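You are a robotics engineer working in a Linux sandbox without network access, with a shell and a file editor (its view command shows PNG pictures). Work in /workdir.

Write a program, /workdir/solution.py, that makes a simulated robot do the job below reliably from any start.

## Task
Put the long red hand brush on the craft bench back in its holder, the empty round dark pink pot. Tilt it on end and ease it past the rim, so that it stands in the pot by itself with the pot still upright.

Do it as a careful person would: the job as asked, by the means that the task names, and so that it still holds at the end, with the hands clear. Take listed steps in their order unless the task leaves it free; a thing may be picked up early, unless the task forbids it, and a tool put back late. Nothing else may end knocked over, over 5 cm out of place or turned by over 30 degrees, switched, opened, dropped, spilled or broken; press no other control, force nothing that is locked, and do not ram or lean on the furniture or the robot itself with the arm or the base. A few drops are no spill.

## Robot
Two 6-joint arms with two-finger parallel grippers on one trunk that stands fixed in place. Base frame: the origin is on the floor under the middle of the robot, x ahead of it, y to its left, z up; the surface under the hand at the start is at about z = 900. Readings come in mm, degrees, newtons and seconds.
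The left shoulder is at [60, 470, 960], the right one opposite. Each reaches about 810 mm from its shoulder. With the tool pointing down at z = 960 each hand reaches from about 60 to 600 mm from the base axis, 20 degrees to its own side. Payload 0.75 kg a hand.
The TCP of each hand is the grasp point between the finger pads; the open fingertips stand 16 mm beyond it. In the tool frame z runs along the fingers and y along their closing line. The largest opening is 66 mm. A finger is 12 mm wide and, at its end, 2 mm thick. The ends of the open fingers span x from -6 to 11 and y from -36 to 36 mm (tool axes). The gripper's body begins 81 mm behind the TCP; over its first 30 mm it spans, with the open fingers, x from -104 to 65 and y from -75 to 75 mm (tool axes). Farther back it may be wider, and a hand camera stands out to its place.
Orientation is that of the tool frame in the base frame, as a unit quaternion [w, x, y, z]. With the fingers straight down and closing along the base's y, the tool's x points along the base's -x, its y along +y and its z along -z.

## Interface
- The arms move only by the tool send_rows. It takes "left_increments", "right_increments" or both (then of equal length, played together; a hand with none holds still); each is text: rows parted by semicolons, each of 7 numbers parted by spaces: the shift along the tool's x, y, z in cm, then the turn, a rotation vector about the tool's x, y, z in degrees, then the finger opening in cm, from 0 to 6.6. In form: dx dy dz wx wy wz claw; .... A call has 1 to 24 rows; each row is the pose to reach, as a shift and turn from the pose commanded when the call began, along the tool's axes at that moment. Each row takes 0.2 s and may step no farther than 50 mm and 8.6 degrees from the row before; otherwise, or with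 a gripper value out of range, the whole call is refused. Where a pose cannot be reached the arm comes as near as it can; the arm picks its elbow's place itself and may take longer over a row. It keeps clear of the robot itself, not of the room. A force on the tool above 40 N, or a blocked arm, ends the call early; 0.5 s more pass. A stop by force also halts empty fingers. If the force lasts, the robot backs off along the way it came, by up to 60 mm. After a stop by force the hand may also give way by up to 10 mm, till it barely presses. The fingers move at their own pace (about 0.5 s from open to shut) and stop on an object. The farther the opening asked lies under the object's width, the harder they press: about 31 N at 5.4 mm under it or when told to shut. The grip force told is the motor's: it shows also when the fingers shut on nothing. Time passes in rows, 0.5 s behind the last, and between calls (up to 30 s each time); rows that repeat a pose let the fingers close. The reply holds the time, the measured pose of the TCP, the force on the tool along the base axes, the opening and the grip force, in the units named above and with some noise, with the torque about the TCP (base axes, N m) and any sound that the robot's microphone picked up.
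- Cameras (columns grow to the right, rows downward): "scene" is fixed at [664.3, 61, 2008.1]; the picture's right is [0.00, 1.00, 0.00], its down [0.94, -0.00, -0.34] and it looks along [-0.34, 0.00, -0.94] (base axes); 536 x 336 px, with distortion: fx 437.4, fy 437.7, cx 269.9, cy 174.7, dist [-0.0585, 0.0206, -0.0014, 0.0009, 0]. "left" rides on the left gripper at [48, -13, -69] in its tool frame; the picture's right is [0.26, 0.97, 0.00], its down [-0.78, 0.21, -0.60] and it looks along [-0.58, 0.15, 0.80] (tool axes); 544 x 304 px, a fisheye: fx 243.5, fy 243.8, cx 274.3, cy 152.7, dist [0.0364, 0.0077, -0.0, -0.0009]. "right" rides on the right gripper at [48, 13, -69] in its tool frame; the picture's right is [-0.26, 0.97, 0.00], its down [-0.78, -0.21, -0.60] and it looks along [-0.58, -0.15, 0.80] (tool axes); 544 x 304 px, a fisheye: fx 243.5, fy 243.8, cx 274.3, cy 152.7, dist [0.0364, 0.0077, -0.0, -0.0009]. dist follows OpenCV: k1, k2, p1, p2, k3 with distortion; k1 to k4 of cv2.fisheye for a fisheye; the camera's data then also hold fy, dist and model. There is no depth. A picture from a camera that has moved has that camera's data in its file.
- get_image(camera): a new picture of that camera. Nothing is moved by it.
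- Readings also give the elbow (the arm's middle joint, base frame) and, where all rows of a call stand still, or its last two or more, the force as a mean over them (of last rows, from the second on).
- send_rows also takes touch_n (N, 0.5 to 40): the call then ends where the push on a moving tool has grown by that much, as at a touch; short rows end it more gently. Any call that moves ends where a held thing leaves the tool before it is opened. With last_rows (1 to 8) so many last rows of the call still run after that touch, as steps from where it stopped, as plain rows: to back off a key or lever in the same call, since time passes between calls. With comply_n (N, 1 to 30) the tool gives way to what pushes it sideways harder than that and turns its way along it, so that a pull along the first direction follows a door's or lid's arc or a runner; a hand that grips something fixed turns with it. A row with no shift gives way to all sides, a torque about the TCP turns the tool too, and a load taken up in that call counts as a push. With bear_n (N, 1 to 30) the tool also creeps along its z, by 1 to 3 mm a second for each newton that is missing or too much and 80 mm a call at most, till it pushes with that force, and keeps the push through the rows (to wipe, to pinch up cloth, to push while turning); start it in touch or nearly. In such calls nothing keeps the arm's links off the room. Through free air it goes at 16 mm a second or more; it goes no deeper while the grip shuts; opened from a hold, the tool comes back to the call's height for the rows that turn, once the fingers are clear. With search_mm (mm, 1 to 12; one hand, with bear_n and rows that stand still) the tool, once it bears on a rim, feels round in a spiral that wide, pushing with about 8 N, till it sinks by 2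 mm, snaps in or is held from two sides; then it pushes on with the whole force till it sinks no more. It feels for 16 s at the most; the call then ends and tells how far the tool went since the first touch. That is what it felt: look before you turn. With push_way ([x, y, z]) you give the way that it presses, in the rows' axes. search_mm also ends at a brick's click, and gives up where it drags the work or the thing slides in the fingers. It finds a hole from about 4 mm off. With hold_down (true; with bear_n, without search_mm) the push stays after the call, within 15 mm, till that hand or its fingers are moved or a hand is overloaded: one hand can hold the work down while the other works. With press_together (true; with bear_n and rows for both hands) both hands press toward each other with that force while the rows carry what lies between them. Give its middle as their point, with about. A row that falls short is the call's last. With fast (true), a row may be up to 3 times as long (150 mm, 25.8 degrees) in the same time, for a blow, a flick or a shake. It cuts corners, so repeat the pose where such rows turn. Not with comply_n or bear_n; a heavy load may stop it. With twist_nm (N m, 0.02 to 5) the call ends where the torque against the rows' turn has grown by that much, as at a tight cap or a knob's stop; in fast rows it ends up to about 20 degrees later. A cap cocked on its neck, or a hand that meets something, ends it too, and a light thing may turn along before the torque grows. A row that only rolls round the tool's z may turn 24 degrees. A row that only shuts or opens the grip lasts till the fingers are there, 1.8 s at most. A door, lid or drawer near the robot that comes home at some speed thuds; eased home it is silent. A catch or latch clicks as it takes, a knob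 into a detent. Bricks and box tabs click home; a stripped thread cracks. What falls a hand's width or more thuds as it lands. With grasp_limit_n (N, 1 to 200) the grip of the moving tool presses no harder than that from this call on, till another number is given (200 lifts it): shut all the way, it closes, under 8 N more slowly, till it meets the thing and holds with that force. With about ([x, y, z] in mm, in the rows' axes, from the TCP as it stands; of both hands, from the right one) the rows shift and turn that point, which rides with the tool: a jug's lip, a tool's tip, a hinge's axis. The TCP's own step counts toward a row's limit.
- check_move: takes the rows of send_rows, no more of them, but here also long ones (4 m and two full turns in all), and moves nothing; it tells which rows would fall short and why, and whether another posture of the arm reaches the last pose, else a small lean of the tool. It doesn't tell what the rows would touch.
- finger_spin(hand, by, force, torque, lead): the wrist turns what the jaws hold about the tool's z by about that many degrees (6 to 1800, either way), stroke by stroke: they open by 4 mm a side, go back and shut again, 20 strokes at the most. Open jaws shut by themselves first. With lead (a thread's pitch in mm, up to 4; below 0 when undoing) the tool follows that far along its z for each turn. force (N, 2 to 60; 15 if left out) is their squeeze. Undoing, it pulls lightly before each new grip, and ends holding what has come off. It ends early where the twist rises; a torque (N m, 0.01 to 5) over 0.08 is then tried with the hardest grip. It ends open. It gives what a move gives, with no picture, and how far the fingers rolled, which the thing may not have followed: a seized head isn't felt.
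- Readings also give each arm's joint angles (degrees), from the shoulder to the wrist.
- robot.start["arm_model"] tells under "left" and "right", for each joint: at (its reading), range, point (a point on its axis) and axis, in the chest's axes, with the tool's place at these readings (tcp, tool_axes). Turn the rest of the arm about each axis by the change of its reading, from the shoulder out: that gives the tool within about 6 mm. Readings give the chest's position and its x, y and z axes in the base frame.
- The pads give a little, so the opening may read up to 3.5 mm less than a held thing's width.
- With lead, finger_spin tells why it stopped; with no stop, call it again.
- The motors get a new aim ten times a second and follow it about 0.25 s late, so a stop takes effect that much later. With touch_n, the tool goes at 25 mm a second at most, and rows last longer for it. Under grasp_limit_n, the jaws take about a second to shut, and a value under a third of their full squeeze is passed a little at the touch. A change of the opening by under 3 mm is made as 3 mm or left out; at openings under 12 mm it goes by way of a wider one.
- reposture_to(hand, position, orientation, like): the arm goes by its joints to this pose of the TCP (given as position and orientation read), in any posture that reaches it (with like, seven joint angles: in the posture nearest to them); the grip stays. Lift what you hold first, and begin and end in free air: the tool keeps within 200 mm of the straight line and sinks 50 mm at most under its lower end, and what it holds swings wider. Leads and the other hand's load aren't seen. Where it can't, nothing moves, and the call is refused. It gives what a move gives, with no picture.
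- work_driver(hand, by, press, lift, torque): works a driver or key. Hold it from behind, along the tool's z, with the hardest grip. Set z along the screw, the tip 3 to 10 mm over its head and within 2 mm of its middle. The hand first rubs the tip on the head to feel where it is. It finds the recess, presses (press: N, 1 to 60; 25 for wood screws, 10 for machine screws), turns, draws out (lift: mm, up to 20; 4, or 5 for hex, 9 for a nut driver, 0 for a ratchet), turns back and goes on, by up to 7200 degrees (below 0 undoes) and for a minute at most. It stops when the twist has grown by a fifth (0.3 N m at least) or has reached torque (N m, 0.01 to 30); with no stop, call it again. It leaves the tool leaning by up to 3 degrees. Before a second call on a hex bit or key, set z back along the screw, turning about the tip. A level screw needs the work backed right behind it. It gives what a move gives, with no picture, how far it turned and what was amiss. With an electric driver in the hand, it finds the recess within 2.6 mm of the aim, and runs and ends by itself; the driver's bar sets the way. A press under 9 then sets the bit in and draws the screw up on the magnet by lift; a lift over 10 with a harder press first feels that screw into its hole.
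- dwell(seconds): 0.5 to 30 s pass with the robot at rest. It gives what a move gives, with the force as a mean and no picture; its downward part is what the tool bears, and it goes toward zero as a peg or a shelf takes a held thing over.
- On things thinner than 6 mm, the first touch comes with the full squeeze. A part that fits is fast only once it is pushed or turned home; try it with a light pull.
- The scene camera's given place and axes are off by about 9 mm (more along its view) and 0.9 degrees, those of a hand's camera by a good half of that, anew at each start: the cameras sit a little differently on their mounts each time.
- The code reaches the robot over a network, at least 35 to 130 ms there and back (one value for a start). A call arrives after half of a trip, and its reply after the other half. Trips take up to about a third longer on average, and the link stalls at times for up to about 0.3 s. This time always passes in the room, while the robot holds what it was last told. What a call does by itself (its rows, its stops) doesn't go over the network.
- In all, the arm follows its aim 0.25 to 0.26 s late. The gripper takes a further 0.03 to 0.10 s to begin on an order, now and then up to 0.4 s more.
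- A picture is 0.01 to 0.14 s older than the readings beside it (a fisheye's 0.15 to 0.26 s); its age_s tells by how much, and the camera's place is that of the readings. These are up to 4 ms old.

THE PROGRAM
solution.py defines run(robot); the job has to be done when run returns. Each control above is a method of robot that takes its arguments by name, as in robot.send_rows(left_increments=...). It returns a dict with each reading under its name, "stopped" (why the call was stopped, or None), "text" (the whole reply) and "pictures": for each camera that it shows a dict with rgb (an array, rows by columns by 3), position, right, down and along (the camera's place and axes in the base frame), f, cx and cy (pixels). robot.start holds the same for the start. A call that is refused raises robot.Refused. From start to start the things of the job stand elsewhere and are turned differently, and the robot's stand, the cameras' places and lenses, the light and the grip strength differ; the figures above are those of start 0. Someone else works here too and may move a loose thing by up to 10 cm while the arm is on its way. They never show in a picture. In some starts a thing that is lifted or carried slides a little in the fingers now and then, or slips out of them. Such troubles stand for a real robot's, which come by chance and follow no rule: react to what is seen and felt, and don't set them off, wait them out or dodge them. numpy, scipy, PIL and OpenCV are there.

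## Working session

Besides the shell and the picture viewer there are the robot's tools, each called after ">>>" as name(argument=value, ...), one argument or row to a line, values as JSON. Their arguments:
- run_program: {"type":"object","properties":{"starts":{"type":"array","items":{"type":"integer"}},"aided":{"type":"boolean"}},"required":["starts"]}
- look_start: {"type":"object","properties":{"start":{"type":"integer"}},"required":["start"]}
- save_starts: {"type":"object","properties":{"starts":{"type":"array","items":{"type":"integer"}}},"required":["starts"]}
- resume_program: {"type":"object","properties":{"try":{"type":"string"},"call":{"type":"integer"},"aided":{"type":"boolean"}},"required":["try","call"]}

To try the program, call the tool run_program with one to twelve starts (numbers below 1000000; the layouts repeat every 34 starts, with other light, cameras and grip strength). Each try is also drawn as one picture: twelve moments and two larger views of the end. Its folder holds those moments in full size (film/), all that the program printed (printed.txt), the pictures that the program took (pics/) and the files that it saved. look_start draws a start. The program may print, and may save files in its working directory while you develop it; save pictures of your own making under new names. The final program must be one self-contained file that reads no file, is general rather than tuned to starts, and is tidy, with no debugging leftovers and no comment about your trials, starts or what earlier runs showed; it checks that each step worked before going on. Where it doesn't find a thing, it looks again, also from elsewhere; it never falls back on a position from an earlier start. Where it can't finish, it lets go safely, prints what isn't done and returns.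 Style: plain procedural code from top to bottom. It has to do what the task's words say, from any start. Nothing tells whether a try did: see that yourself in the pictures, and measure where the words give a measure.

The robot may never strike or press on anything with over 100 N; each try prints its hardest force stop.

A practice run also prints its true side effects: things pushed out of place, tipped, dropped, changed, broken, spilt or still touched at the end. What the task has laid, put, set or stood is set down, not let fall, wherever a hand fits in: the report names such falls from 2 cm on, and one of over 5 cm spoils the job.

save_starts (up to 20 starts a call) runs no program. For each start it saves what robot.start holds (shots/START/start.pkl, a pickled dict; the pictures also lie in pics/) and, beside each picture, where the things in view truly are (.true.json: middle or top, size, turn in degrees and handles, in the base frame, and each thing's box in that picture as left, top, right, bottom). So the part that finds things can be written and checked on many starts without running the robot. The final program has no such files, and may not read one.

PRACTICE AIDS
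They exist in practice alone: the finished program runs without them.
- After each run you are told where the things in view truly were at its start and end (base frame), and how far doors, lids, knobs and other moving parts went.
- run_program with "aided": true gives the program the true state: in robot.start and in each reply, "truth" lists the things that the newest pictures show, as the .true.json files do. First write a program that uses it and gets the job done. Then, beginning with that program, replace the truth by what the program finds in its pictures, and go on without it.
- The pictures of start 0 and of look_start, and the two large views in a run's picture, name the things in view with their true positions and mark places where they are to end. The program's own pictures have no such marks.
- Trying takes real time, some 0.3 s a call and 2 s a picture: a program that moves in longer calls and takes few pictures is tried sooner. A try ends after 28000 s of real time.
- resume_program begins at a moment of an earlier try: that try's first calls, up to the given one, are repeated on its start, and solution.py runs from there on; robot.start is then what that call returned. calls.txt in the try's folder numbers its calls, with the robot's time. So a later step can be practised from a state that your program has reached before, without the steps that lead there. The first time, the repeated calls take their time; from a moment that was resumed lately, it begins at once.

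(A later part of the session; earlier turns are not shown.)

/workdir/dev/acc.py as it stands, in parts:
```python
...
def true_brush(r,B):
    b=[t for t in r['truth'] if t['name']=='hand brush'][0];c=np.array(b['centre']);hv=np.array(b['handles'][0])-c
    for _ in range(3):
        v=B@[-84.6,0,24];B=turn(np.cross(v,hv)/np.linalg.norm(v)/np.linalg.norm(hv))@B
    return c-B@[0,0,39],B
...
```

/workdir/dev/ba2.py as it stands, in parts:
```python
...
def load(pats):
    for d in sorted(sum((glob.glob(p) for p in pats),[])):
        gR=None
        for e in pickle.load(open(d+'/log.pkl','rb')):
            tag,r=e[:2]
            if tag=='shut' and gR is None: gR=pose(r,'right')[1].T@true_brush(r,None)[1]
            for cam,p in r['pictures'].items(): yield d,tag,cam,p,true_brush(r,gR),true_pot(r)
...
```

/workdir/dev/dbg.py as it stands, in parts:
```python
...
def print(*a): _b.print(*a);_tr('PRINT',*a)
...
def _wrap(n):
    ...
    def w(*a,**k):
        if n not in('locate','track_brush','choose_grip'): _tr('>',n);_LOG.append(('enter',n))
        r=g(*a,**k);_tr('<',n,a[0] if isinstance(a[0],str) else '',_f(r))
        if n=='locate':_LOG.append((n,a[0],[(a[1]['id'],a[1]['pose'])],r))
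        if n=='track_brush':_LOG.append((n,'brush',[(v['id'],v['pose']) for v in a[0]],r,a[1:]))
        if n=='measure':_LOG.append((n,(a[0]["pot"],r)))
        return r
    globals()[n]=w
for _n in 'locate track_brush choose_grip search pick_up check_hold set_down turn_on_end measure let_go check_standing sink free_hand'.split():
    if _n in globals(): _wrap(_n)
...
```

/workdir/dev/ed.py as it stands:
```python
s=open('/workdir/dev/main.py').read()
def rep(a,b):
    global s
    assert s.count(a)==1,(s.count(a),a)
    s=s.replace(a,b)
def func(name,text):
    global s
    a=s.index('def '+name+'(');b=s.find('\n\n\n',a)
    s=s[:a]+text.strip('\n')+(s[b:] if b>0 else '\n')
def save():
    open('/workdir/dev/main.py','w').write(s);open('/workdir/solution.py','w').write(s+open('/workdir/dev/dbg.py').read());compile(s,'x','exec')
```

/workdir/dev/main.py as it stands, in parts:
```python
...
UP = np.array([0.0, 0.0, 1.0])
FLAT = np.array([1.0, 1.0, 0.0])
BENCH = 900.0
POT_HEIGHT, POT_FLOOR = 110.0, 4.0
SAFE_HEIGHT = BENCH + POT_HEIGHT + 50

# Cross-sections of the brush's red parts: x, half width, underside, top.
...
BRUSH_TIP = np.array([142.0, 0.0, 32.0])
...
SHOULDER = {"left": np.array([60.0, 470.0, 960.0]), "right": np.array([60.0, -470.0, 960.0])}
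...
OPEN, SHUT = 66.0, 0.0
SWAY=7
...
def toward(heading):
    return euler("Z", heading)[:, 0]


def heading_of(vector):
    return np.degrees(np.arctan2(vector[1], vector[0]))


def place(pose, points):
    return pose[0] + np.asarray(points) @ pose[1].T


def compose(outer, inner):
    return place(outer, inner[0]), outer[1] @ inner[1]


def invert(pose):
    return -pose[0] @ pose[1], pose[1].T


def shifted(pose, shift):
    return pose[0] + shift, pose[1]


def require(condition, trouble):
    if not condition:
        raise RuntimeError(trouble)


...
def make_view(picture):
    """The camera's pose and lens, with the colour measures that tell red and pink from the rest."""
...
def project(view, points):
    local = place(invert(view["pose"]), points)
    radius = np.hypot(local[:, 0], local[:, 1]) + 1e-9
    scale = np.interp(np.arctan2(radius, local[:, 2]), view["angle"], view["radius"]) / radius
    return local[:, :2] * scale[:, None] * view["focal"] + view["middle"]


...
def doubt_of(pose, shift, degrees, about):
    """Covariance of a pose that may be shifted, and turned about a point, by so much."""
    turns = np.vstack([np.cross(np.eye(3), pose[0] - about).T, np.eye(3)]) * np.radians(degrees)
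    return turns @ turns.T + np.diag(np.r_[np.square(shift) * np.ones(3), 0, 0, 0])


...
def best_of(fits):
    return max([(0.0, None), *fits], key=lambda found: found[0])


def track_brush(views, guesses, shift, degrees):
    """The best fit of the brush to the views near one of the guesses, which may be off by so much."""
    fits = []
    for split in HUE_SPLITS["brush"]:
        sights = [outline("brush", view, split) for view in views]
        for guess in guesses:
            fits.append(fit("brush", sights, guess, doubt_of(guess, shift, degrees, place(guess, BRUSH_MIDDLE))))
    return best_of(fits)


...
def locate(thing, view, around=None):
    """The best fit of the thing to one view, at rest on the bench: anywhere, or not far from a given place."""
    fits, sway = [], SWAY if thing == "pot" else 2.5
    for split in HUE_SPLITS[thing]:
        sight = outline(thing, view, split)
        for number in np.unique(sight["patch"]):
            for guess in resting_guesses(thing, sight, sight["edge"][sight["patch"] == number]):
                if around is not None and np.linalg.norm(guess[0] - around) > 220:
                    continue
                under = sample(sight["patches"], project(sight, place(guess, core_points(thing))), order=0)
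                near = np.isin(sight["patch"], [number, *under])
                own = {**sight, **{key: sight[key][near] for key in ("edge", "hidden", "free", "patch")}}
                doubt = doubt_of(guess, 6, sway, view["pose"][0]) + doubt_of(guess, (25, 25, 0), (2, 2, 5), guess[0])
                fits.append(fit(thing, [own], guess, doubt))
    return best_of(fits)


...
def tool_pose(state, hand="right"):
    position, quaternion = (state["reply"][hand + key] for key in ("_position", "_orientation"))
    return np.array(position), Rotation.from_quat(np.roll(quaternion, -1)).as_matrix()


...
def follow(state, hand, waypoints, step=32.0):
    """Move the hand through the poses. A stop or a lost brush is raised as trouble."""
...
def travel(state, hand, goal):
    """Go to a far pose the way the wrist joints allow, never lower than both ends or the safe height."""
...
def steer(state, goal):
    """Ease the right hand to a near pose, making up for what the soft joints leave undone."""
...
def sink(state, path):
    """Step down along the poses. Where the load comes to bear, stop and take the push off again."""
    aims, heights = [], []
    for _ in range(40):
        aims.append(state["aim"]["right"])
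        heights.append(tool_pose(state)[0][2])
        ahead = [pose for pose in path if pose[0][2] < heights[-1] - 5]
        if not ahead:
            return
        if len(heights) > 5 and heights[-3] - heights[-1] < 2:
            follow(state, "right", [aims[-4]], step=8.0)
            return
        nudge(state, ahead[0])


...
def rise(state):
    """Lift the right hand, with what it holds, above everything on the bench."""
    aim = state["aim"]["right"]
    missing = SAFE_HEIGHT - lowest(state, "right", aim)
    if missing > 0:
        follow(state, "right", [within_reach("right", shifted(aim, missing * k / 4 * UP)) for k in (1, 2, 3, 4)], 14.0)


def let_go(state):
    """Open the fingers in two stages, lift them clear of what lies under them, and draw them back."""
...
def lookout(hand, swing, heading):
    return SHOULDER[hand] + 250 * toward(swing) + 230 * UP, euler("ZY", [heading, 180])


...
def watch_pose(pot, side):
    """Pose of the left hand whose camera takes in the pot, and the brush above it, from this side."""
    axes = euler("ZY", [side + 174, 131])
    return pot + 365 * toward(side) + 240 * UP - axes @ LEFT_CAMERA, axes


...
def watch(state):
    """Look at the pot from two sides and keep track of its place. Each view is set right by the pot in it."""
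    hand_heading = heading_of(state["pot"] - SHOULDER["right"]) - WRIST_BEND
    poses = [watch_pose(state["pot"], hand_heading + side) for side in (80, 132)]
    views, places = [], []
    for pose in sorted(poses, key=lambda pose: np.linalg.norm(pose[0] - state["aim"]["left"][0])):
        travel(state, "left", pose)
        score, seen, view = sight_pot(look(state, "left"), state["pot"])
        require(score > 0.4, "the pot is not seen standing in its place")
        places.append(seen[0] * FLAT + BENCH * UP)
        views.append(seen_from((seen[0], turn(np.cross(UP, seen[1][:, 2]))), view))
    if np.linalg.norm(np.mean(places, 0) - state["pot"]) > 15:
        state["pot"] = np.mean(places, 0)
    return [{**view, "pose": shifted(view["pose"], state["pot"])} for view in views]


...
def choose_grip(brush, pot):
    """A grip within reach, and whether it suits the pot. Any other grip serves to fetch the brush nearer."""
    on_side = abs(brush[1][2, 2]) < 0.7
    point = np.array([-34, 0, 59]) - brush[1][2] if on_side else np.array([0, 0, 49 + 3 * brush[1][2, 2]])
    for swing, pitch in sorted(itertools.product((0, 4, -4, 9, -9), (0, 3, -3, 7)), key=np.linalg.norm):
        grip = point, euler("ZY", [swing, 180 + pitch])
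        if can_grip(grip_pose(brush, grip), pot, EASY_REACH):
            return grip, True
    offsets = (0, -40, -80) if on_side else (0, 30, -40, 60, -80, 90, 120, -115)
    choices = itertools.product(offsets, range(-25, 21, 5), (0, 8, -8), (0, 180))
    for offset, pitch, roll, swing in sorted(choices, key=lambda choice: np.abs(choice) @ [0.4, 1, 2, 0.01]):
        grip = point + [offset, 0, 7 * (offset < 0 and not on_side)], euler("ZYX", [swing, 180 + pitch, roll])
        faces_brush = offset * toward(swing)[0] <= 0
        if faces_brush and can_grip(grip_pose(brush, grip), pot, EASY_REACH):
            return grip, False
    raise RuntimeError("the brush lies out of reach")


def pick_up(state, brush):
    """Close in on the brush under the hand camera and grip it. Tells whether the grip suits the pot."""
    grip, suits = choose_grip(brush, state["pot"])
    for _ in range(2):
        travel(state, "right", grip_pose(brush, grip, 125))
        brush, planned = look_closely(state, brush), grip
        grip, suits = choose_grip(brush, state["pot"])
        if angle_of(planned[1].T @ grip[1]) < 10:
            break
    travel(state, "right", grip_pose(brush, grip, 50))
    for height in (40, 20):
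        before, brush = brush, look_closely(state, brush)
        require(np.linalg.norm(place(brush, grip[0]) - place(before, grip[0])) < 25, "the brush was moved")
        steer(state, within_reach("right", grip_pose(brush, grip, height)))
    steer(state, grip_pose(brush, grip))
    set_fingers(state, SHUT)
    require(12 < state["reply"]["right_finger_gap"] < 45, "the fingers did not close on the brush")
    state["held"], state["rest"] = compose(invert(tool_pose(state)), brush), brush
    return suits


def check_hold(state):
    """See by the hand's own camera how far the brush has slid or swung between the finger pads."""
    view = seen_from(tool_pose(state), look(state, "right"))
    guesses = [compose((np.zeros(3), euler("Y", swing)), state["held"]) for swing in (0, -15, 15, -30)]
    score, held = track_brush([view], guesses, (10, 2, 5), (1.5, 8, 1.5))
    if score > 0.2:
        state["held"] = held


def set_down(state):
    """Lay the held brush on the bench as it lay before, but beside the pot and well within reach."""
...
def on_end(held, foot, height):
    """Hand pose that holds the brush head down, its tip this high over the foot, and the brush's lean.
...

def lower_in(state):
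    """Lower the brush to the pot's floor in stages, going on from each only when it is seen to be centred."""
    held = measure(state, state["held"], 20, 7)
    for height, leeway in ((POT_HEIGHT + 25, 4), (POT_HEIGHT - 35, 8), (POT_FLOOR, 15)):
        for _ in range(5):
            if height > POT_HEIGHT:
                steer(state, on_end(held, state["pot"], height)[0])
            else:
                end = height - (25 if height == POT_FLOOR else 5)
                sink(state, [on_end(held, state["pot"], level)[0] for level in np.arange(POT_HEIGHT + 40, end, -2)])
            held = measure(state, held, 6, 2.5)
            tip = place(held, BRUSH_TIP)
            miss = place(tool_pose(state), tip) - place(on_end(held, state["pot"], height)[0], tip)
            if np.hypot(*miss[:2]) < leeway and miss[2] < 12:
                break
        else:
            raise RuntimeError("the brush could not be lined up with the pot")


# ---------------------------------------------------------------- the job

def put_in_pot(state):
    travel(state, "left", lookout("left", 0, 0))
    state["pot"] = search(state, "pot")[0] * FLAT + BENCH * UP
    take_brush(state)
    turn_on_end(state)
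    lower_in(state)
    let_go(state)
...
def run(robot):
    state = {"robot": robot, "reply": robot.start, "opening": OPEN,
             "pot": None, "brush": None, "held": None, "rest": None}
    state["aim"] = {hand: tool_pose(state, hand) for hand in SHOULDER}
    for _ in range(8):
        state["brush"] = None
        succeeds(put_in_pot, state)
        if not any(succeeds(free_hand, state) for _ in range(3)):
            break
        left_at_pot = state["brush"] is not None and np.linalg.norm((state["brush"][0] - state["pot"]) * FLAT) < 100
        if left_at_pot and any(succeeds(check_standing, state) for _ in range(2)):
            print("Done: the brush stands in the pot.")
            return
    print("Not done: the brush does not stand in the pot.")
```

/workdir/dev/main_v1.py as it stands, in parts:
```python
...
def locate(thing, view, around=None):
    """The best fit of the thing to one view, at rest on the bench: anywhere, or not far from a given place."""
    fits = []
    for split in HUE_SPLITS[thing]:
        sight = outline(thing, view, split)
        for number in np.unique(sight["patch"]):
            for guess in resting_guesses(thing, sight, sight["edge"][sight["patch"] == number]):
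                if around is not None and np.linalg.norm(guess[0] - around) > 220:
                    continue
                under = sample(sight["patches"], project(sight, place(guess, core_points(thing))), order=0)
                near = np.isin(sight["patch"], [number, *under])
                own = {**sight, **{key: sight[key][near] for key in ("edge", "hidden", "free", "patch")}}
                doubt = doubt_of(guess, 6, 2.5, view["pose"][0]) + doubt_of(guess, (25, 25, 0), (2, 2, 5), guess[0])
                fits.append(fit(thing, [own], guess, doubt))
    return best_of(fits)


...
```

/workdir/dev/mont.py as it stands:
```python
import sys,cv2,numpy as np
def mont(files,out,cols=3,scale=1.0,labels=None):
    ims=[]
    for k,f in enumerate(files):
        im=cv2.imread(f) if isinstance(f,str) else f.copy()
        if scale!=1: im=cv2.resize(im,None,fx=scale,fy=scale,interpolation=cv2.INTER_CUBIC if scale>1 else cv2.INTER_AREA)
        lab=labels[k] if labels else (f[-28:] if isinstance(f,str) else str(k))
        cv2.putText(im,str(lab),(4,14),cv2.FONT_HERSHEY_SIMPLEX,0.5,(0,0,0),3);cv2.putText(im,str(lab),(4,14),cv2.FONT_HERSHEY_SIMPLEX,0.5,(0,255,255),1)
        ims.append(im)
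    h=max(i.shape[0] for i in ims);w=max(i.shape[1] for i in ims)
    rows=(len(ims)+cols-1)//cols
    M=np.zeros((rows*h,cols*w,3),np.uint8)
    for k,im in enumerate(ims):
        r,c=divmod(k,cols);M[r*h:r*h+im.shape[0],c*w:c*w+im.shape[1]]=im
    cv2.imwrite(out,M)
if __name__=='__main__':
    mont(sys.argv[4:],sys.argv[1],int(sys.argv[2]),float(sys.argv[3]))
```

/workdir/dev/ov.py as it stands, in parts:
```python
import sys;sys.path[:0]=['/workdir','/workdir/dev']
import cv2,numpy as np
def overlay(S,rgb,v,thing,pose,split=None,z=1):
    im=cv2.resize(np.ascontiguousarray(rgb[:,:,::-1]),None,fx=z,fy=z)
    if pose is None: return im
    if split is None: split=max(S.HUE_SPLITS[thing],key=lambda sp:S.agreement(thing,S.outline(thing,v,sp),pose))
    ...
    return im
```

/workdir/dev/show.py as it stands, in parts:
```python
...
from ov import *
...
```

```bash
cd /workdir && cat > /tmp/e.py <<'EOF'
import sys;sys.path.insert(0,'dev')
from ed import *
rep("SWAY=7\n","")
rep('''    fits, sway = [], SWAY if thing == "pot" else 2.5
''','''    fits = []
''')
rep("doubt_of(guess, 6, sway,","doubt_of(guess, 6, 2.5,")
rep("side + 174, 131","side + 174, 136")
rep("POT_HEIGHT + 50\n","POT_HEIGHT + 60\n")
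rep('''        if len(heights) > 5 and heights[-3] - heights[-1] < 2:
            follow(state, "right", [aims[-4]], step=8.0)''','''        slack_taken_up = count > 6 or count > 2 and heights[0] - heights[-1] > 10
        if slack_taken_up and heights[-3] - heights[-1] < 2:
            follow(state, "right", [aims[-3]], step=8.0)''')
rep('''    for _ in range(40):
        aims''','''    for count in range(40):
        aims''')
rep('require(score > 0.4, "the pot is not','require(score > 0.45, "the pot is not')
func('measure','''
def measure(state, shift, degrees):
    """Measure the held brush against the pot, as a pose from the hand's pose as read."""
    views = watch(state)
    expected = compose(tool_pose(state), state["seen"])
    score, brush = track_brush(views, [expected], shift, degrees)
    if score < (0.45 if place(expected, BRUSH_TIP)[2] > BENCH + POT_HEIGHT / 2 else 0.28):
        guesses = [shifted(expected, offset) for offset in itertools.product((-20, 20), repeat=3)]
        score, brush = best_of([(score, brush), track_brush(views, guesses, 20, 10)])
    require(score > 0.22, "the brush is not seen at the pot")
    state["seen"] = compose(invert(tool_pose(state)), brush)
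''')
func('lower_in','''
def lower_in(state):
    """Lower the brush to the pot's floor in stages, going on from each only when it is seen to be centred."""
    measure(state, 20, 7)
    for height, leeway in ((POT_HEIGHT + 25, 4), (POT_HEIGHT - 35, 8), (POT_FLOOR, 15)):
        for _ in range(5):
            if height > POT_HEIGHT:
                steer(state, on_end(state["seen"], state["pot"], height)[0])
            else:
                levels = np.arange(POT_HEIGHT + 40, height - (25 if height == POT_FLOOR else 3), -2)
                sink(state, [on_end(state["seen"], state["pot"], level)[0] for level in levels])
            measure(state, 6, 2.5)
            tip = place(state["seen"], BRUSH_TIP)
            miss = place(tool_pose(state), tip) - place(on_end(state["seen"], state["pot"], height)[0], tip)
            if np.hypot(*miss[:2]) < leeway and miss[2] < 14:
                break
        else:
            raise RuntimeError("the brush could not be lined up with the pot")


def back_out(state):
    """Take the held brush up and away from the pot, the way it came."""
    tip = place(compose(tool_pose(state), state["seen"]), BRUSH_TIP)
    for height in (*np.arange(tip[2] + 20, SAFE_HEIGHT, 20), SAFE_HEIGHT):
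        steer(state, on_end(state["seen"], tip * FLAT + BENCH * UP, height - BENCH)[0])
    travel(state, "right", on_end(state["seen"], short_of(state["pot"]), SAFE_HEIGHT + 25 - BENCH)[0])
''')
func('turn_on_end','''
def short_of(pot):
    return pot - 130 * toward(heading_of(pot - SHOULDER["right"]))


def turn_on_end(state):
    """Turn the brush head down short of the pot, then bring it over the pot."""
    rise(state)
    travel(state, "right", on_end(state["held"], short_of(state["pot"]), SAFE_HEIGHT - BENCH)[0])
    check_hold(state)
    require(on_end(state["held"], state["pot"], 0)[1] < 12, "the brush cannot be held upright at the pot")
    rise(state)
    travel(state, "right", on_end(state["held"], state["pot"], SAFE_HEIGHT - BENCH)[0])
''')
rep('''        state["held"] = held
''','''        state["held"] = state["seen"] = held
''')
rep('''    state["held"], state["rest"] = compose(invert(tool_pose(state)), brush), brush
''','''    state["held"] = state["seen"] = compose(invert(tool_pose(state)), brush)
    state["rest"] = brush
''')
func('free_hand','''
def brush_at_pot(state):
    """Whether the brush was over or in the pot when the hand last had it."""
    return state["brush"] is not None and np.linalg.norm((place(state["brush"], BRUSH_TIP) - state["pot"]) * FLAT) < 100


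def free_hand(state):
    """Get the right hand empty, open and clear of the things on the bench."""
    if state["held"] is not None:
        travel(state, "left", lookout("left", 0, 0))
        if brush_at_pot(state):
            back_out(state)
        rise(state)
        set_down(state)
    elif state["opening"] < OPEN:
        let_go(state)
    rise(state)
''')
rep('''"held": None, "rest": None}''','''"held": None, "seen": None, "rest": None}''')
save()
EOF
python3 /tmp/e.py; sed -i 's/_LOG.append((n,(a\[0\]\["pot"\],r)))/_LOG.append((n,(a[0]["pot"],a[0]["seen"])))/; s/ sink free_hand/ sink free_hand back_out/; s/^        r=g(\*a,\*\*k);_tr(/        r=g(*a,**k)\n        if r is not None:_tr(/' dev/dbg.py; python3 -c "
import sys;sys.path.insert(0,'dev')
from ed import *
save()"
cat > dev/ch.py <<'EOF'
from acc import *
for d in sorted(sum((glob.glob('/workdir/runs/'+p) for p in sys.argv[1:]),[])):
    st=''
    for e in pickle.load(open(d+'/log.pkl','rb')):
        if e[0]=='enter': st=e[1]
        if e[0]=='move' and any(t['name']=='hand brush' for t in e[2]['truth']): r=e[2]
        if e[0]=='track_brush' and st=='check_hold':
            b=[t for t in r['truth'] if t['name']=='hand brush'][0];inv=invert(tool_pose({'reply':r}));c=place(inv,b['centre']);h=place(inv,b['handles'][0])-c
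            f=lambda p:'%s piv %5.1f'%(place(p,[0,0,39]).round(),np.degrees(np.arctan2(p[1][2,0],-p[1][0,0])))
            T=compose(inv,true_brush(r,tool_pose({'reply':r})[1]@e[3][1][1]))
            print(d[14:],e[2][0][0],'gap',r['right_finger_gap'],'sc %.2f'%e[3][0],'| before',f(e[4][0][0]),'| fit',f(e[3][1]),'| true',f(T));st=''
EOF
cd dev; python3 ch.py '011_*'
```

```text
011_start11 5 gap 35.6 sc 0.13 | before [ 0.  1. 13.] piv   1.9 | fit [ 5.  4. -3.] piv  11.1 | true [-2. -6. 19.] piv   5.7
011_start16 5 gap 33.8 sc 0.33 | before [ 0.  1. 12.] piv   0.1 | fit [ 1.  3. 12.] piv   1.0 | true [-3.  1.  9.] piv  -1.5
011_start16 11 gap 33.8 sc 0.24 | before [ 1.  3. 12.] piv   1.0 | fit [ 2.  4. 12.] piv   0.5 | true [-1.  1.  9.] piv  -1.7
011_start16 17 gap 33.4 sc 0.29 | before [-0.  1. 11.] piv  -0.1 | fit [-0.  3. 11.] piv   0.8 | true [-5.  1.  9.] piv  -1.2
011_start16 23 gap 33.4 sc 0.27 | before [-0.  3. 11.] piv   0.8 | fit [-0.  3. 11.] piv   0.7 | true [-2.  1.  8.] piv  -0.8
011_start16 29 gap 33.8 sc 0.30 | before [-1.  3. 12.] piv  -0.5 | fit [ 0.  3. 12.] piv   0.7 | true [-4.  1. 10.] piv  -1.5
011_start16 35 gap 33.8 sc 0.27 | before [ 0.  3. 12.] piv   0.7 | fit [-0.  4. 12.] piv   0.4 | true [-2.  1. 10.] piv  -1.2
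011_start16 41 gap 33.4 sc 0.32 | before [-1.  1. 11.] piv  -2.7 | fit [ 0.  2. 10.] piv   2.7 | true [-5.  3.  8.] piv   0.6
011_start16 47 gap 31.9 sc 0.18 | before [ 0.  2. 10.] piv   2.7 | fit [-5.  3.  3.] piv   4.7 | true [-7.  2.  1.] piv   3.2
011_start16 53 gap 32.3 sc 0.32 | before [1. 0. 7.] piv  -0.0 | fit [2. 2. 6.] piv   7.4 | true [-2.  2.  4.] piv   5.1
011_start16 63 gap 32.3 sc 0.22 | before [2. 2. 6.] piv   7.4 | fit [3. 4. 6.] piv   7.4 | true [1. 1. 4.] piv   5.7
011_start16 69 gap 32.7 sc 0.16 | before [-0.  1. 10.] piv  -0.6 | fit [ 5.  2. -1.] piv  11.8 | true [-4.  2.  3.] piv   7.0
011_start16 78 gap 32.7 sc 0.19 | before [-0.  1. 10.] piv  -0.6 | fit [1. 4. 6.] piv   9.4 | true [-1.  0.  4.] piv   8.5
011_start16 84 gap 21.7 sc 0.16 | before [-33.  19.  -4.] piv   1.0 | fit [-21.  19. -11.] piv  -3.9 | true [-42.  20.   4.] piv   3.3
011_start16 90 gap 21.7 sc 0.13 | before [-33.  19.  -4.] piv   1.0 | fit [-36.  21.  -3.] piv  17.4 | true [-44.  20.   6.] piv   6.1
011_start16 96 gap 21.7 sc 0.10 | before [-34.  21.  -0.] piv   0.7 | fit [-43.  21.  -1.] piv  23.5 | true [-45.  21.  17.] piv  13.3
011_start16 104 gap 21.7 sc 0.30 | before [-34.  21.  -0.] piv   0.7 | fit [-31.  21.  10.] piv  12.5 | true [-56.  20.  18.] piv  12.3
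011_start23 5 gap 35.5 sc 0.35 | before [ 0. -1. 14.] piv   5.0 | fit [-0.  0. 15.] piv   9.8 | true [-10.  15.  17.] piv   5.7
011_start3 5 gap 35.7 sc 0.37 | before [-0. -1. 12.] piv   2.5 | fit [ 0. -0. 13.] piv   6.3 | true [-3. 12. 23.] piv   2.9
011_start33 6 gap 35.6 sc 0.39 | before [-3.  1. 12.] piv -19.5 | fit [-4. -1. 14.] piv -19.9 | true [-8. -3.  8.] piv -19.9
011_start33 11 gap 33.3 sc 0.28 | before [ 1.  0. 10.] piv   0.4 | fit [ 2. -1. 11.] piv   0.8 | true [-5. -3.  5.] piv  -2.0
011_start8 5 gap 35.7 sc 0.39 | before [ 1. -0. 14.] piv   4.2 | fit [-0.  0. 16.] piv   5.4 | true [-6. 13. 19.] piv   2.0
```

```bash
cd /workdir && python3 - <<'EOF'
import sys;sys.path.insert(0,'dev')
from ed import *
rep("49 + 3 * brush[1][2, 2]","49.5 + 3.5 * brush[1][2, 2]")
rep('''        left_at_pot = state["brush"] is not None and np.linalg.norm((state["brush"][0] - state["pot"]) * FLAT) < 100
        if left_at_pot and''','''        if brush_at_pot(state) and''')
save()
EOF
```

```text
(no output)
```

>>> run_program(
  starts=[40,41,42,43,44,45,46,47,48,49,50,51],
)

```text
start 40: the program ran to its end; ended at 841 s after 575 calls; force stops 3, the hardest at 40 N; side effects: none; picture: runs/012_start40/film.png
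truly, at the start (base frame, mm): hand brush middle [508.0, -346.0, 939.0], turned 79.0 degrees; pen pot middle [450.0, 100.0, 955.0], turned -180.0 degrees; paint dauber middle [430.0, 300.0, 955.0], turned 180.0 degrees
truly, at the end (base frame, mm): hand brush middle [446.0, 91.0, 1046.0], turned -147.0 degrees; pen pot middle [452.0, 97.0, 955.0], turned -179.0 degrees; paint dauber middle [430.0, 300.0, 955.0], turned 180.0 degrees; blunt yellow pencil middle [643.0, 12.0, 903.0], turned -90.0 degrees; blunt green pencil middle [643.0, -18.0, 903.0], turned -90.0 degrees; wedding card middle [635.0, 380.0, 900.0], turned -89.0 degrees
truly, parts that move: stamp drawer slides from 0 (shut) to 396 (open) mm: 0 at the start, 0 to 0 on the way, 0 at the end; shavings tray slides from 0 (shut) to 70 (open) mm: 0 at the start, 0 to 0 on the way, 0 at the end; embossing mill bed slides from 0 (shut) to 220 (open) mm: 0 at the start, 0 to 0 on the way, 0 at the end; embossing mill crank turns from 0 (shut) to 720 (open) degrees: 0 at the start, 0 to 0 on the way, 0 at the end; sharpener crank turns from 0 (shut) to 360 (open) degrees: 0 at the start, 0 to 0 on the way, 0 at the end
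Trouble: the right arm was stopped: stopped in row 1 (right hand): the force on the tool passed its limit at 40 N (the readings are from after the stop); the commanded pose is now the measured one
Trouble: the right arm was stopped: stopped in row 1 (right hand): the force on the tool passed its limit at 40 N (the readings are from after the stop); the commanded pose is now the measured one
Trouble: the right arm was stopped: stopped in row 1 (right hand): the force on the tool passed its limit at 40 N (the readings are from after the stop); the commanded pose is now the measured one
Done: the brush stands in the pot.

start 41: the program ran to its end; ended at 154 s after 93 calls; force stops 0; side effects: none; picture: runs/012_start41/film.png
truly, at the start (base frame, mm): hand brush middle [409.0, -201.0, 939.0], turned -154.0 degrees; pen pot middle [400.0, 150.0, 955.0], turned -180.0 degrees; paint dauber middle [380.0, 350.0, 955.0], turned 180.0 degrees; wedding card middle [585.0, 430.0, 900.0], turned -89.0 degrees; box of staples middle [405.0, -660.0, 831.0], turned -89.0 degrees; parcel label middle [600.0, -380.0, 900.0], turned -90.0 degrees; lecture notes middle [610.0, 625.0, 903.0], turned -90.0 degrees; box of staples middle [405.0, -660.0, 789.0], turned -91.0 degrees
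truly, at the end (base frame, mm): hand brush middle [392.0, 144.0, 1046.0], turned -139.0 degrees; pen pot middle [400.0, 150.0, 955.0], turned -180.0 degrees; paint dauber middle [380.0, 350.0, 955.0], turned 180.0 degrees; wedding card middle [585.0, 430.0, 900.0], turned -89.0 degrees; blunt yellow pencil middle [593.0, 62.0, 903.0], turned -90.0 degrees; blunt green pencil middle [593.0, 32.0, 903.0], turned -90.0 degrees; lecture notes middle [610.0, 625.0, 903.0], turned -90.0 degrees
truly, parts that move: stamp drawer slides from 0 (shut) to 396 (open) mm: 0 at the start, 0 to 0 on the way, 0 at the end; shavings tray slides from 0 (shut) to 70 (open) mm: 0 at the start, 0 to 0 on the way, 0 at the end; embossing mill bed slides from 0 (shut) to 220 (open) mm: 0 at the start, 0 to 0 on the way, 0 at the end; embossing mill crank turns from 0 (shut) to 720 (open) degrees: 0 at the start, 0 to 0 on the way, 0 at the end
Done: the brush stands in the pot.

start 42: the program ran to its end; ended at 318 s after 176 calls; force stops 0; side effects: none; picture: runs/012_start42/film.png
truly, at the start (base frame, mm): hand brush middle [511.0, -216.0, 939.0], turned 94.0 degrees; pen pot middle [450.0, 50.0, 955.0], turned -180.0 degrees; paint dauber middle [430.0, 250.0, 955.0], turned 180.0 degrees
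truly, at the end (base frame, mm): hand brush middle [447.0, 46.0, 1046.0], turned -158.0 degrees; pen pot middle [450.0, 50.0, 955.0], turned 180.0 degrees; paint dauber middle [430.0, 250.0, 955.0], turned 180.0 degrees; blunt yellow pencil middle [643.0, -38.0, 903.0], turned -90.0 degrees; blunt green pencil middle [643.0, -68.0, 903.0], turned -90.0 degrees
truly, parts that move: stamp drawer slides from 0 (shut) to 396 (open) mm: 0 at the start, 0 to 0 on the way, 0 at the end; shavings tray slides from 0 (shut) to 70 (open) mm: 0 at the start, 0 to 0 on the way, 0 at the end; sharpener crank turns from 0 (shut) to 360 (open) degrees: 0 at the start, 0 to 0 on the way, 0 at the end; embossing mill crank turns from 0 (shut) to 720 (open) degrees: 0 at the start, 0 to 0 on the way, 0 at the end; embossing mill bed slides from 0 (shut) to 220 (open) mm: 0 at the start, 0 to 0 on the way, 0 at the end
Trouble: the brush is not under the hand
Trouble: the brush is not under the hand
Trouble: the brush is not under the hand
Trouble: the brush is not under the hand
Trouble: the brush is not under the hand
Trouble: the brush is not under the hand
Done: the brush stands in the pot.

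start 43: the program ran to its end; ended at 124 s after 81 calls; force stops 0; side effects: none; picture: runs/012_start43/film.png
truly, at the start (base frame, mm): hand brush middle [491.0, -336.0, 939.0], turned 76.0 degrees; pen pot middle [450.0, 50.0, 955.0], turned 180.0 degrees; paint dauber middle [430.0, 250.0, 955.0], turned 180.0 degrees
truly, at the end (base frame, mm): hand brush middle [442.0, 46.0, 1046.0], turned -135.0 degrees; pen pot middle [450.0, 50.0, 955.0], turned -180.0 degrees; paint dauber middle [430.0, 250.0, 955.0], turned 180.0 degrees; blunt yellow pencil middle [642.0, -38.0, 903.0], turned -90.0 degrees; blunt green pencil middle [642.0, -68.0, 903.0], turned -90.0 degrees
truly, parts that move: stamp drawer slides from 0 (shut) to 396 (open) mm: 0 at the start, 0 to 0 on the way, 0 at the end; shavings tray slides from 0 (shut) to 70 (open) mm: 0 at the start, 0 to 0 on the way, 0 at the end; sharpener crank turns from 0 (shut) to 360 (open) degrees: 0 at the start, 0 to 0 on the way, 0 at the end; embossing mill bed slides from 0 (shut) to 220 (open) mm: 0 at the start, 0 to 0 on the way, 0 at the end; embossing mill crank turns from 0 (shut) to 720 (open) degrees: 0 at the start, 0 to 0 on the way, 0 at the end
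Done: the brush stands in the pot.

start 44: the program ran to its end; ended at 144 s after 95 calls; force stops 0; side effects: none; picture: runs/012_start44/film.png
truly, at the start (base frame, mm): hand brush middle [409.0, -134.0, 939.0], turned 39.0 degrees; pen pot middle [450.0, 100.0, 955.0], turned -180.0 degrees; paint dauber middle [430.0, 300.0, 955.0], turned 180.0 degrees; wedding card middle [635.0, 380.0, 900.0], turned -89.0 degrees; box of staples middle [455.0, -710.0, 831.0], turned -89.0 degrees; parcel label middle [650.0, -430.0, 900.0], turned -90.0 degrees
truly, at the end (base frame, mm): hand brush middle [445.0, 93.0, 1046.0], turned -148.0 degrees; pen pot middle [450.0, 100.0, 955.0], turned -180.0 degrees; paint dauber middle [430.0, 300.0, 955.0], turned 180.0 degrees; blunt yellow pencil middle [643.0, 12.0, 903.0], turned -90.0 degrees; blunt green pencil middle [643.0, -18.0, 903.0], turned -90.0 degrees; wedding card middle [635.0, 380.0, 900.0], turned -89.0 degrees
truly, parts that move: stamp drawer slides from 0 (shut) to 396 (open) mm: 0 at the start, 0 to 0 on the way, 0 at the end; embossing mill bed slides from 0 (shut) to 220 (open) mm: 0 at the start, 0 to 0 on the way, 0 at the end; embossing mill crank turns from 0 (shut) to 720 (open) degrees: 0 at the start, 0 to 0 on the way, 0 at the end
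Done: the brush stands in the pot.

start 45: the program ran to its end; ended at 135 s after 91 calls; force stops 0; side effects: none; picture: runs/012_start45/film.png
truly, at the start (base frame, mm): hand brush middle [465.0, -249.0, 939.0], turned -7.0 degrees; pen pot middle [450.0, 100.0, 955.0], turned 180.0 degrees; paint dauber middle [430.0, 300.0, 955.0], turned 180.0 degrees
truly, at the end (base frame, mm): hand brush middle [444.0, 97.0, 1046.0], turned -144.0 degrees; pen pot middle [450.0, 100.0, 955.0], turned -180.0 degrees; paint dauber middle [430.0, 300.0, 955.0], turned 180.0 degrees; blunt yellow pencil middle [643.0, 12.0, 903.0], turned -90.0 degrees; blunt green pencil middle [642.0, -18.0, 903.0], turned -90.0 degrees; wedding card middle [635.0, 380.0, 900.0], turned -89.0 degrees
truly, parts that move: stamp drawer slides from 0 (shut) to 396 (open) mm: 0 at the start, 0 to 0 on the way, 0 at the end; shavings tray slides from 0 (shut) to 70 (open) mm: 0 at the start, 0 to 0 on the way, 0 at the end; embossing mill bed slides from 0 (shut) to 220 (open) mm: 0 at the start, 0 to 0 on the way, 0 at the end; embossing mill crank turns from 0 (shut) to 720 (open) degrees: 0 at the start, 0 to 0 on the way, 0 at the end
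Done: the brush stands in the pot.

start 46: the program ran to its end; ended at 129 s after 83 calls; force stops 0; side effects: none; picture: runs/012_start46/film.png
truly, at the start (base frame, mm): hand brush middle [377.0, -229.0, 939.0], turned 58.0 degrees; pen pot middle [450.0, 50.0, 955.0], turned 180.0 degrees; paint dauber middle [430.0, 250.0, 955.0], turned 180.0 degrees
truly, at the end (base frame, mm): hand brush middle [445.0, 49.0, 1046.0], turned -144.0 degrees; pen pot middle [450.0, 50.0, 955.0], turned -180.0 degrees; paint dauber middle [430.0, 250.0, 955.0], turned 180.0 degrees; blunt yellow pencil middle [642.0, -38.0, 903.0], turned -90.0 degrees; blunt green pencil middle [642.0, -68.0, 903.0], turned -90.0 degrees
truly, parts that move: stamp drawer slides from 0 (shut) to 396 (open) mm: 0 at the start, 0 to 0 on the way, 0 at the end; embossing mill bed slides from 0 (shut) to 220 (open) mm: 0 at the start, 0 to 0 on the way, 0 at the end; embossing mill crank turns from 0 (shut) to 720 (open) degrees: 0 at the start, 0 to 0 on the way, 0 at the end
Done: the brush stands in the pot.

start 47: the program ran to its end; ended at 144 s after 99 calls; force stops 0; side effects: none; picture: runs/012_start47/film.png
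truly, at the start (base frame, mm): hand brush middle [520.0, -252.0, 939.0], turned 97.0 degrees; pen pot middle [450.0, 100.0, 955.0], turned 180.0 degrees; paint dauber middle [430.0, 300.0, 955.0], turned 180.0 degrees; box of staples middle [455.0, -710.0, 831.0], turned -89.0 degrees
truly, at the end (base frame, mm): hand brush middle [444.0, 91.0, 1046.0], turned -149.0 degrees; pen pot middle [450.0, 100.0, 955.0], turned -180.0 degrees; paint dauber middle [430.0, 300.0, 955.0], turned 180.0 degrees; blunt yellow pencil middle [643.0, 12.0, 903.0], turned -90.0 degrees; blunt green pencil middle [642.0, -18.0, 903.0], turned -90.0 degrees; wedding card middle [635.0, 380.0, 900.0], turned -89.0 degrees
truly, parts that move: stamp drawer slides from 0 (shut) to 396 (open) mm: 0 at the start, 0 to 0 on the way, 0 at the end; shavings tray slides from 0 (shut) to 70 (open) mm: 0 at the start, 0 to 0 on the way, 0 at the end; sharpener crank turns from 0 (shut) to 360 (open) degrees: 0 at the start, 0 to 0 on the way, 0 at the end; embossing mill bed slides from 0 (shut) to 220 (open) mm: 0 at the start, 0 to 0 on the way, 0 at the end; embossing mill crank turns from 0 (shut) to 720 (open) degrees: 0 at the start, 0 to 0 on the way, 0 at the end
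Done: the brush stands in the pot.

start 48: the program ran to its end; ended at 138 s after 90 calls; force stops 0; side effects: none; picture: runs/012_start48/film.png
truly, at the start (base frame, mm): hand brush middle [429.0, -359.0, 939.0], turned 53.0 degrees; pen pot middle [450.0, 50.0, 955.0], turned 180.0 degrees; paint dauber middle [430.0, 250.0, 955.0], turned 180.0 degrees
truly, at the end (base frame, mm): hand brush middle [443.0, 47.0, 1046.0], turned -146.0 degrees; pen pot middle [450.0, 50.0, 955.0], turned 180.0 degrees; paint dauber middle [430.0, 250.0, 955.0], turned 180.0 degrees; blunt yellow pencil middle [642.0, -38.0, 903.0], turned -90.0 degrees; blunt green pencil middle [642.0, -68.0, 903.0], turned -90.0 degrees
truly, parts that move: stamp drawer slides from 0 (shut) to 396 (open) mm: 0 at the start, 0 to 0 on the way, 0 at the end; embossing mill bed slides from 0 (shut) to 220 (open) mm: 0 at the start, 0 to 0 on the way, 0 at the end; embossing mill crank turns from 0 (shut) to 720 (open) degrees: 0 at the start, 0 to 0 on the way, 0 at the end
Done: the brush stands in the pot.

start 49: the program ran to its end; ended at 130 s after 82 calls; force stops 0; side effects: none; picture: runs/012_start49/film.png
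truly, at the start (base frame, mm): hand brush middle [365.0, -247.0, 939.0], turned -3.0 degrees; pen pot middle [400.0, 150.0, 955.0], turned 180.0 degrees; paint dauber middle [380.0, 350.0, 955.0], turned 180.0 degrees; wedding card middle [585.0, 430.0, 900.0], turned -89.0 degrees
truly, at the end (base frame, mm): hand brush middle [394.0, 144.0, 1046.0], turned -143.0 degrees; pen pot middle [400.0, 150.0, 955.0], turned 180.0 degrees; paint dauber middle [380.0, 350.0, 955.0], turned 180.0 degrees; wedding card middle [585.0, 430.0, 900.0], turned -89.0 degrees; blunt yellow pencil middle [593.0, 62.0, 903.0], turned -90.0 degrees; blunt green pencil middle [593.0, 32.0, 903.0], turned -90.0 degrees; lecture notes middle [610.0, 625.0, 903.0], turned -90.0 degrees
truly, parts that move: stamp drawer slides from 0 (shut) to 396 (open) mm: 0 at the start, 0 to 0 on the way, 0 at the end; embossing mill bed slides from 0 (shut) to 220 (open) mm: 0 at the start, 0 to 0 on the way, 0 at the end; embossing mill crank turns from 0 (shut) to 720 (open) degrees: 0 at the start, 0 to 0 on the way, 0 at the end
Done: the brush stands in the pot.

start 50: the program ran to its end; ended at 150 s after 99 calls; force stops 0; side effects: none; picture: runs/012_start50/film.png
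truly, at the start (base frame, mm): hand brush middle [448.0, -219.0, 939.0], turned -154.0 degrees; pen pot middle [450.0, 100.0, 955.0], turned -180.0 degrees; paint dauber middle [430.0, 300.0, 955.0], turned 180.0 degrees
truly, at the end (base frame, mm): hand brush middle [446.0, 94.0, 1046.0], turned -153.0 degrees; pen pot middle [450.0, 100.0, 955.0], turned -180.0 degrees; paint dauber middle [430.0, 300.0, 955.0], turned 180.0 degrees; blunt yellow pencil middle [643.0, 12.0, 903.0], turned -90.0 degrees; blunt green pencil middle [643.0, -18.0, 903.0], turned -90.0 degrees; wedding card middle [635.0, 380.0, 900.0], turned -89.0 degrees
truly, parts that move: stamp drawer slides from 0 (shut) to 396 (open) mm: 0 at the start, 0 to 0 on the way, 0 at the end; embossing mill bed slides from 0 (shut) to 220 (open) mm: 0 at the start, 0 to 0 on the way, 0 at the end; embossing mill crank turns from 0 (shut) to 720 (open) degrees: 0 at the start, 0 to 0 on the way, 0 at the end
Done: the brush stands in the pot.

start 51: the program ran to its end; ended at 134 s after 90 calls; force stops 0; side effects: none; picture: runs/012_start51/film.png
truly, at the start (base frame, mm): hand brush middle [448.0, -192.0, 939.0], turned 62.0 degrees; pen pot middle [500.0, 150.0, 955.0], turned 180.0 degrees; paint dauber middle [480.0, 350.0, 955.0], turned 180.0 degrees
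truly, at the end (base frame, mm): hand brush middle [494.0, 143.0, 1046.0], turned -155.0 degrees; pen pot middle [500.0, 150.0, 955.0], turned -180.0 degrees; paint dauber middle [480.0, 350.0, 955.0], turned 180.0 degrees; blunt yellow pencil middle [693.0, 62.0, 903.0], turned -90.0 degrees; blunt green pencil middle [693.0, 32.0, 903.0], turned -90.0 degrees
truly, parts that move: stamp drawer slides from 0 (shut) to 396 (open) mm: 0 at the start, 0 to 0 on the way, 0 at the end; embossing mill bed slides from 0 (shut) to 220 (open) mm: 0 at the start, 0 to 0 on the way, 0 at the end; embossing mill crank turns from 0 (shut) to 720 (open) degrees: 0 at the start, 0 to 0 on the way, 0 at the end
Done: the brush stands in the pot.
```

```bash
cd /workdir && awk '{print} /PRINT/{exit}' runs/012_start40/trace.txt | grep -v ' l \[\|pic \|> ' | tail -n +14 | cut -c1-110 | tail -75; grep 'brush' runs/012_start42/trace.txt | head -14 | cut -c1-100
```

```text
  88.3 < locate pot 0.75 [452, 73, 927][0, -3, 0]
  88.3 < locate pot 0.00 None
  88.3 < locate pot 0.73 [428, 78, 894][0, 1, 1]
  88.3 < track_brush  0.44 [487, 99, 1118][-136, 89, 12]
  88.3 < track_brush  0.44 [487, 98, 1131][-166, 90, -17]
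  96.2   m59 r [438.8, 75.7, 1108.6] [64, 29, 76, -109, 34, -67] F22 35.7 
  97.0   m60 r [438.4, 79.9, 1104.4] [65, 30, 76, -110, 35, -66] F16 35.7 
  97.8   m61 r [438.4, 81.3, 1104.9] [65, 30, 76, -112, 35, -63] F5 35.7 
  98.6   m62 r [437.4, 80.3, 1096.6] [65, 30, 77, -113, 35, -62] F7 35.7 
  99.4   m63 r [437.6, 79.2, 1093.5] [65, 30, 77, -113, 35, -62] F7 35.7 
 100.2   m64 r [437.8, 79.2, 1087.5] [65, 31, 78, -114, 36, -60] F6 35.7 
 100.9   m65 r [438.9, 80.0, 1080.1] [65, 31, 78, -115, 36, -60] F5 35.7 
 101.7   m66 r [438.4, 78.8, 1075.5] [65, 32, 79, -116, 37, -58] F6 35.7 
 102.5   m67 r [437.6, 78.9, 1069.7] [65, 32, 79, -118, 37, -56] F6 35.7 
 103.3   m68 r [438.5, 79.4, 1061.2] [65, 33, 80, -119, 37, -55] F5 35.7 
 104.1   m69 r [439.2, 79.0, 1055.5] [65, 33, 80, -120, 38, -53] F6 35.7 
 104.9   m70 r [438.6, 78.8, 1055.6] [65, 33, 80, -122, 39, -52] F11 35.7 
 105.7   m71 r [438.8, 78.3, 1055.5] [65, 33, 80, -122, 39, -51] F7 35.7 
 106.8   m72 r [439.1, 77.8, 1055.5] [65, 33, 80, -121, 39, -52] F2 35.7 
 107.8 < locate pot 0.73 [452, 76, 928][0, -3, 0]
 107.8 < locate pot 0.35 [580, 51, 906][0, -2, 1]
 107.8 < locate pot 0.74 [425, 82, 898][0, 1, 2]
 115.3 < locate pot 0.73 [455, 117, 885][0, -3, 4]
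 115.3 < locate pot 0.74 [466, 94, 918][0, -5, 0]
 115.3 < locate pot 0.37 [429, 173, 897][0, 1, 0]
 115.3 < track_brush  0.31 [485, 101, 1066][118, 90, -91]
 117.0   m78 r [439.3, 78.1, 1055.4] [64, 33, 81, -123, 39, -51] F9 35.7 
 117.8   m79 r [439.7, 77.4, 1055.2] [64, 33, 81, -123, 39, -50] F12 35.7 
 118.6   m80 r [439.7, 76.9, 1055.4] [64, 33, 81, -123, 39, -50] F16 35.7 
 119.4   m81 r [439.4, 76.8, 1055.4] [64, 33, 81, -123, 39, -50] F20 35.7 
 120.2   m82 r [439.1, 75.9, 1055.3] [64, 33, 81, -122, 39, -50] F12 35.7 
 121.0   m83 r [439.0, 75.9, 1055.3] [64, 33, 81, -122, 39, -50] F18 35.7 
 121.8   m84 r [438.9, 76.0, 1055.3] [64, 33, 81, -122, 39, -50] F19 35.7 
 122.8   m85 r [438.9, 76.1, 1055.3] [64, 33, 81, -123, 39, -50] F19 35.7 
 123.6 < locate pot 0.72 [451, 121, 884][-1, -3, 4]
 123.6 < locate pot 0.73 [462, 98, 915][1, -5, 0]
 123.6 < locate pot 0.35 [427, 181, 900][0, -1, 0]
 131.0 < locate pot 0.74 [457, 70, 926][0, -3, 0]
 131.0 < locate pot 0.30 [593, 42, 904][0, -1, 0]
 131.0 < locate pot 0.73 [426, 78, 900][0, 1, 1]
 131.0 < track_brush  0.30 [485, 96, 1067][87, 88, -122]
 133.0   m91 r [439.8, 76.6, 1055.2] [64, 33, 81, -121, 39, -52] F21 35.7 
 133.8   m92 r [439.6, 79.4, 1055.3] [64, 33, 80, -121, 39, -53] F25 35.7 
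 134.6   m93 r [439.4, 79.8, 1055.5] [65, 34, 80, -122, 39, -53] F26 35.7 
 135.4   m94 r [439.8, 79.7, 1055.4] [65, 34, 80, -121, 39, -53] F26 35.7 
 136.2   m95 r [440.4, 80.0, 1055.4] [65, 34, 80, -121, 39, -53] F31 35.7 
 137.0   m96 r [439.8, 81.6, 1055.5] [64, 34, 80, -122, 38, -53] F27 35.7 
 137.8   m97 r [440.0, 81.4, 1055.4] [64, 34, 80, -122, 38, -52] F32 35.7 
 138.8   m98 r [440.1, 81.3, 1055.3] [64, 34, 80, -122, 38, -52] F26 35.3 
 139.5 < locate pot 0.77 [455, 76, 924][0, -3, 0]
 139.5 < locate pot 0.40 [565, 54, 910][1, -2, 1]
 139.5 < locate pot 0.70 [424, 84, 898][0, 1, 2]
 147.0 < locate pot 0.73 [455, 119, 887][0, -3, 4]
 147.0 < locate pot 0.73 [466, 96, 919][1, -5, -1]
 147.0 < locate pot 0.49 [433, 165, 885][-1, 0, 2]
 147.0 < track_brush  0.31 [485, 104, 1067][169, 89, -40]
 148.9   m104 r [439.4, 81.6, 1055.2] [65, 34, 80, -122, 39, -51] F29 35.3 
 149.7   m105 r [439.2, 80.4, 1055.2] [65, 34, 80, -124, 40, -50] F30 35.7 
 150.5   m106 r [438.3, 80.4, 1054.9] [65, 34, 80, -124, 40, -50] F32 35.7 
 151.3   m107 r [439.3, 79.8, 1054.7] [65, 34, 80, -124, 40, -50] F33 35.7 
 152.1   m108 r [439.8, 79.5, 1054.6] [64, 34, 80, -124, 40, -50] F34 35.7 
 152.8   m109 r [440.7, 79.5, 1053.3] [64, 34, 80, -124, 40, -50] F34 36.0 
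 153.6   m110 r [440.7, 79.5, 1053.2] [64, 34, 80, -124, 40, -50] F38 35.7 
 154.6   m111 r [440.7, 79.5, 1053.3] [64, 34, 80, -124, 40, -50] F37 35.7 
 155.4 < locate pot 0.74 [453, 118, 880][-2, -3, 5]
 155.4 < locate pot 0.75 [464, 95, 913][1, -5, 0]
 155.4 < locate pot 0.35 [426, 179, 898][1, 1, 0]
 162.8 < locate pot 0.77 [458, 71, 925][0, -3, 0]
 162.8 < locate pot 0.35 [577, 46, 910][0, -2, 0]
 162.8 < locate pot 0.71 [431, 77, 895][0, 1, 1]
 162.8 < track_brush  0.33 [488, 100, 1063][106, 88, -104]
 164.7   m117 r [440.3, 78.8, 1052.5] [64, 34, 80, -124, 40, -52] F38 36.0 
 165.8   m118 r [439.8, 79.0, 1052.4] [65, 34, 80, -123, 40, -53] F1 36.0 stopped in row 1 (right hand): the f
 165.8 TEXT time: 165.8 | left_position: [185.6, 166.8, 1121.0] | left_orientation: [0.37, 0.177, 0.91, -0.064
 165.8 PRINT Trouble: the right arm was stopped: stopped in row 1 (right hand): the force on the tool passed i
   0.8 < locate brush 0.94 [505, -239, 901][94, 0, 0]
   7.1 < locate brush 0.71 [517, -226, 893][93, 4, 1]
   7.1 < track_brush  0.63 [517, -230, 894][93, 2, 1]
  10.6 < locate brush 0.27 [504, -125, 904][-84, 8, 1]
  10.6 < track_brush  0.39 [512, -219, 891][93, 4, 0]
  16.7 < locate brush 0.23 [501, -123, 900][-85, 4, 0]
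  16.7 < track_brush  0.30 [509, -220, 895][93, 4, 0]
  16.7 PRINT Trouble: the brush is not under the hand
  22.0 < locate brush 0.61 [505, -239, 899][94, 0, 0]
  22.0 < locate brush 0.65 [511, -224, 896][92, 4, 1]
  32.1 < locate brush 0.94 [505, -239, 900][94, 0, 0]
  38.0 < locate brush 0.71 [512, -225, 896][92, 4, 1]
  38.0 < track_brush  0.63 [512, -231, 897][92, 1, 1]
  41.7 < locate brush 0.22 [501, -131, 928][95, -4, -1]
```

```bash
cd /workdir && grep -n 'pic \|track_brush' runs/012_start40/trace.txt | head -24 | tail -15; cat > dev/zoom.py <<'EOF'
import sys,pickle;sys.path[:0]=['/workdir/dev']
from ov import *
import main as S
ims=[]
for arg in sys.argv[1:]:
    d,ids=arg.split(':');L=pickle.load(open(f'/workdir/runs/{d}/log.pkl','rb'));P={e[2]:e[3]['pictures'][e[1]] for e in L if e[0]=='pic'}
    for i in ids.split(','):
        th='pot' if i[-1]=='p' else 'brush';i=int(i.rstrip('p'));best=(0,None,None)
        for e in L:
            if e[0] in('locate','track_brush') and e[1]==th:
                for j,vp in e[2]:
                    if j==i and e[3][0]>best[0]: best=(*e[3],vp)
        v=S.make_view(P[i]);v['pose']=best[2] or v['pose']
        im=overlay(S,P[i]['rgb'],v,th,best[1],z=3);c=int(S.project(v,best[1][0][None])[0,0]*3);c=min(max(c,200),im.shape[1]-200)
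        ims.append(im[:800,c-200:c+200])
cv2.imwrite('/workdir/dev/m2.png',np.hstack(ims))
EOF
python3 dev/zoom.py 012_start40:12,13,14,15; python3 dev/show.py 012_start42:2,3,4
```

```text
43:  38.6 < track_brush  0.38 [1, 6, 51][-178, -3, -177]
48:  47.1 pic 6 left
54:  54.7 pic 7 left
58:  54.7 < track_brush  0.56 [472, 137, 1204][-79, 87, 70]
63:  59.4 pic 8 left
69:  66.8 pic 9 left
73:  66.8 < track_brush  0.52 [469, 112, 1176][166, 90, -46]
92:  80.7 pic 10 left
98:  88.3 pic 11 left
102:  88.3 < track_brush  0.44 [487, 99, 1118][-136, 89, 12]
103:  88.3 < track_brush  0.44 [487, 98, 1131][-166, 90, -17]
121: 107.8 pic 12 left
127: 115.3 pic 13 left
131: 115.3 < track_brush  0.31 [485, 101, 1066][118, 90, -91]
143: 123.6 pic 14 left
```

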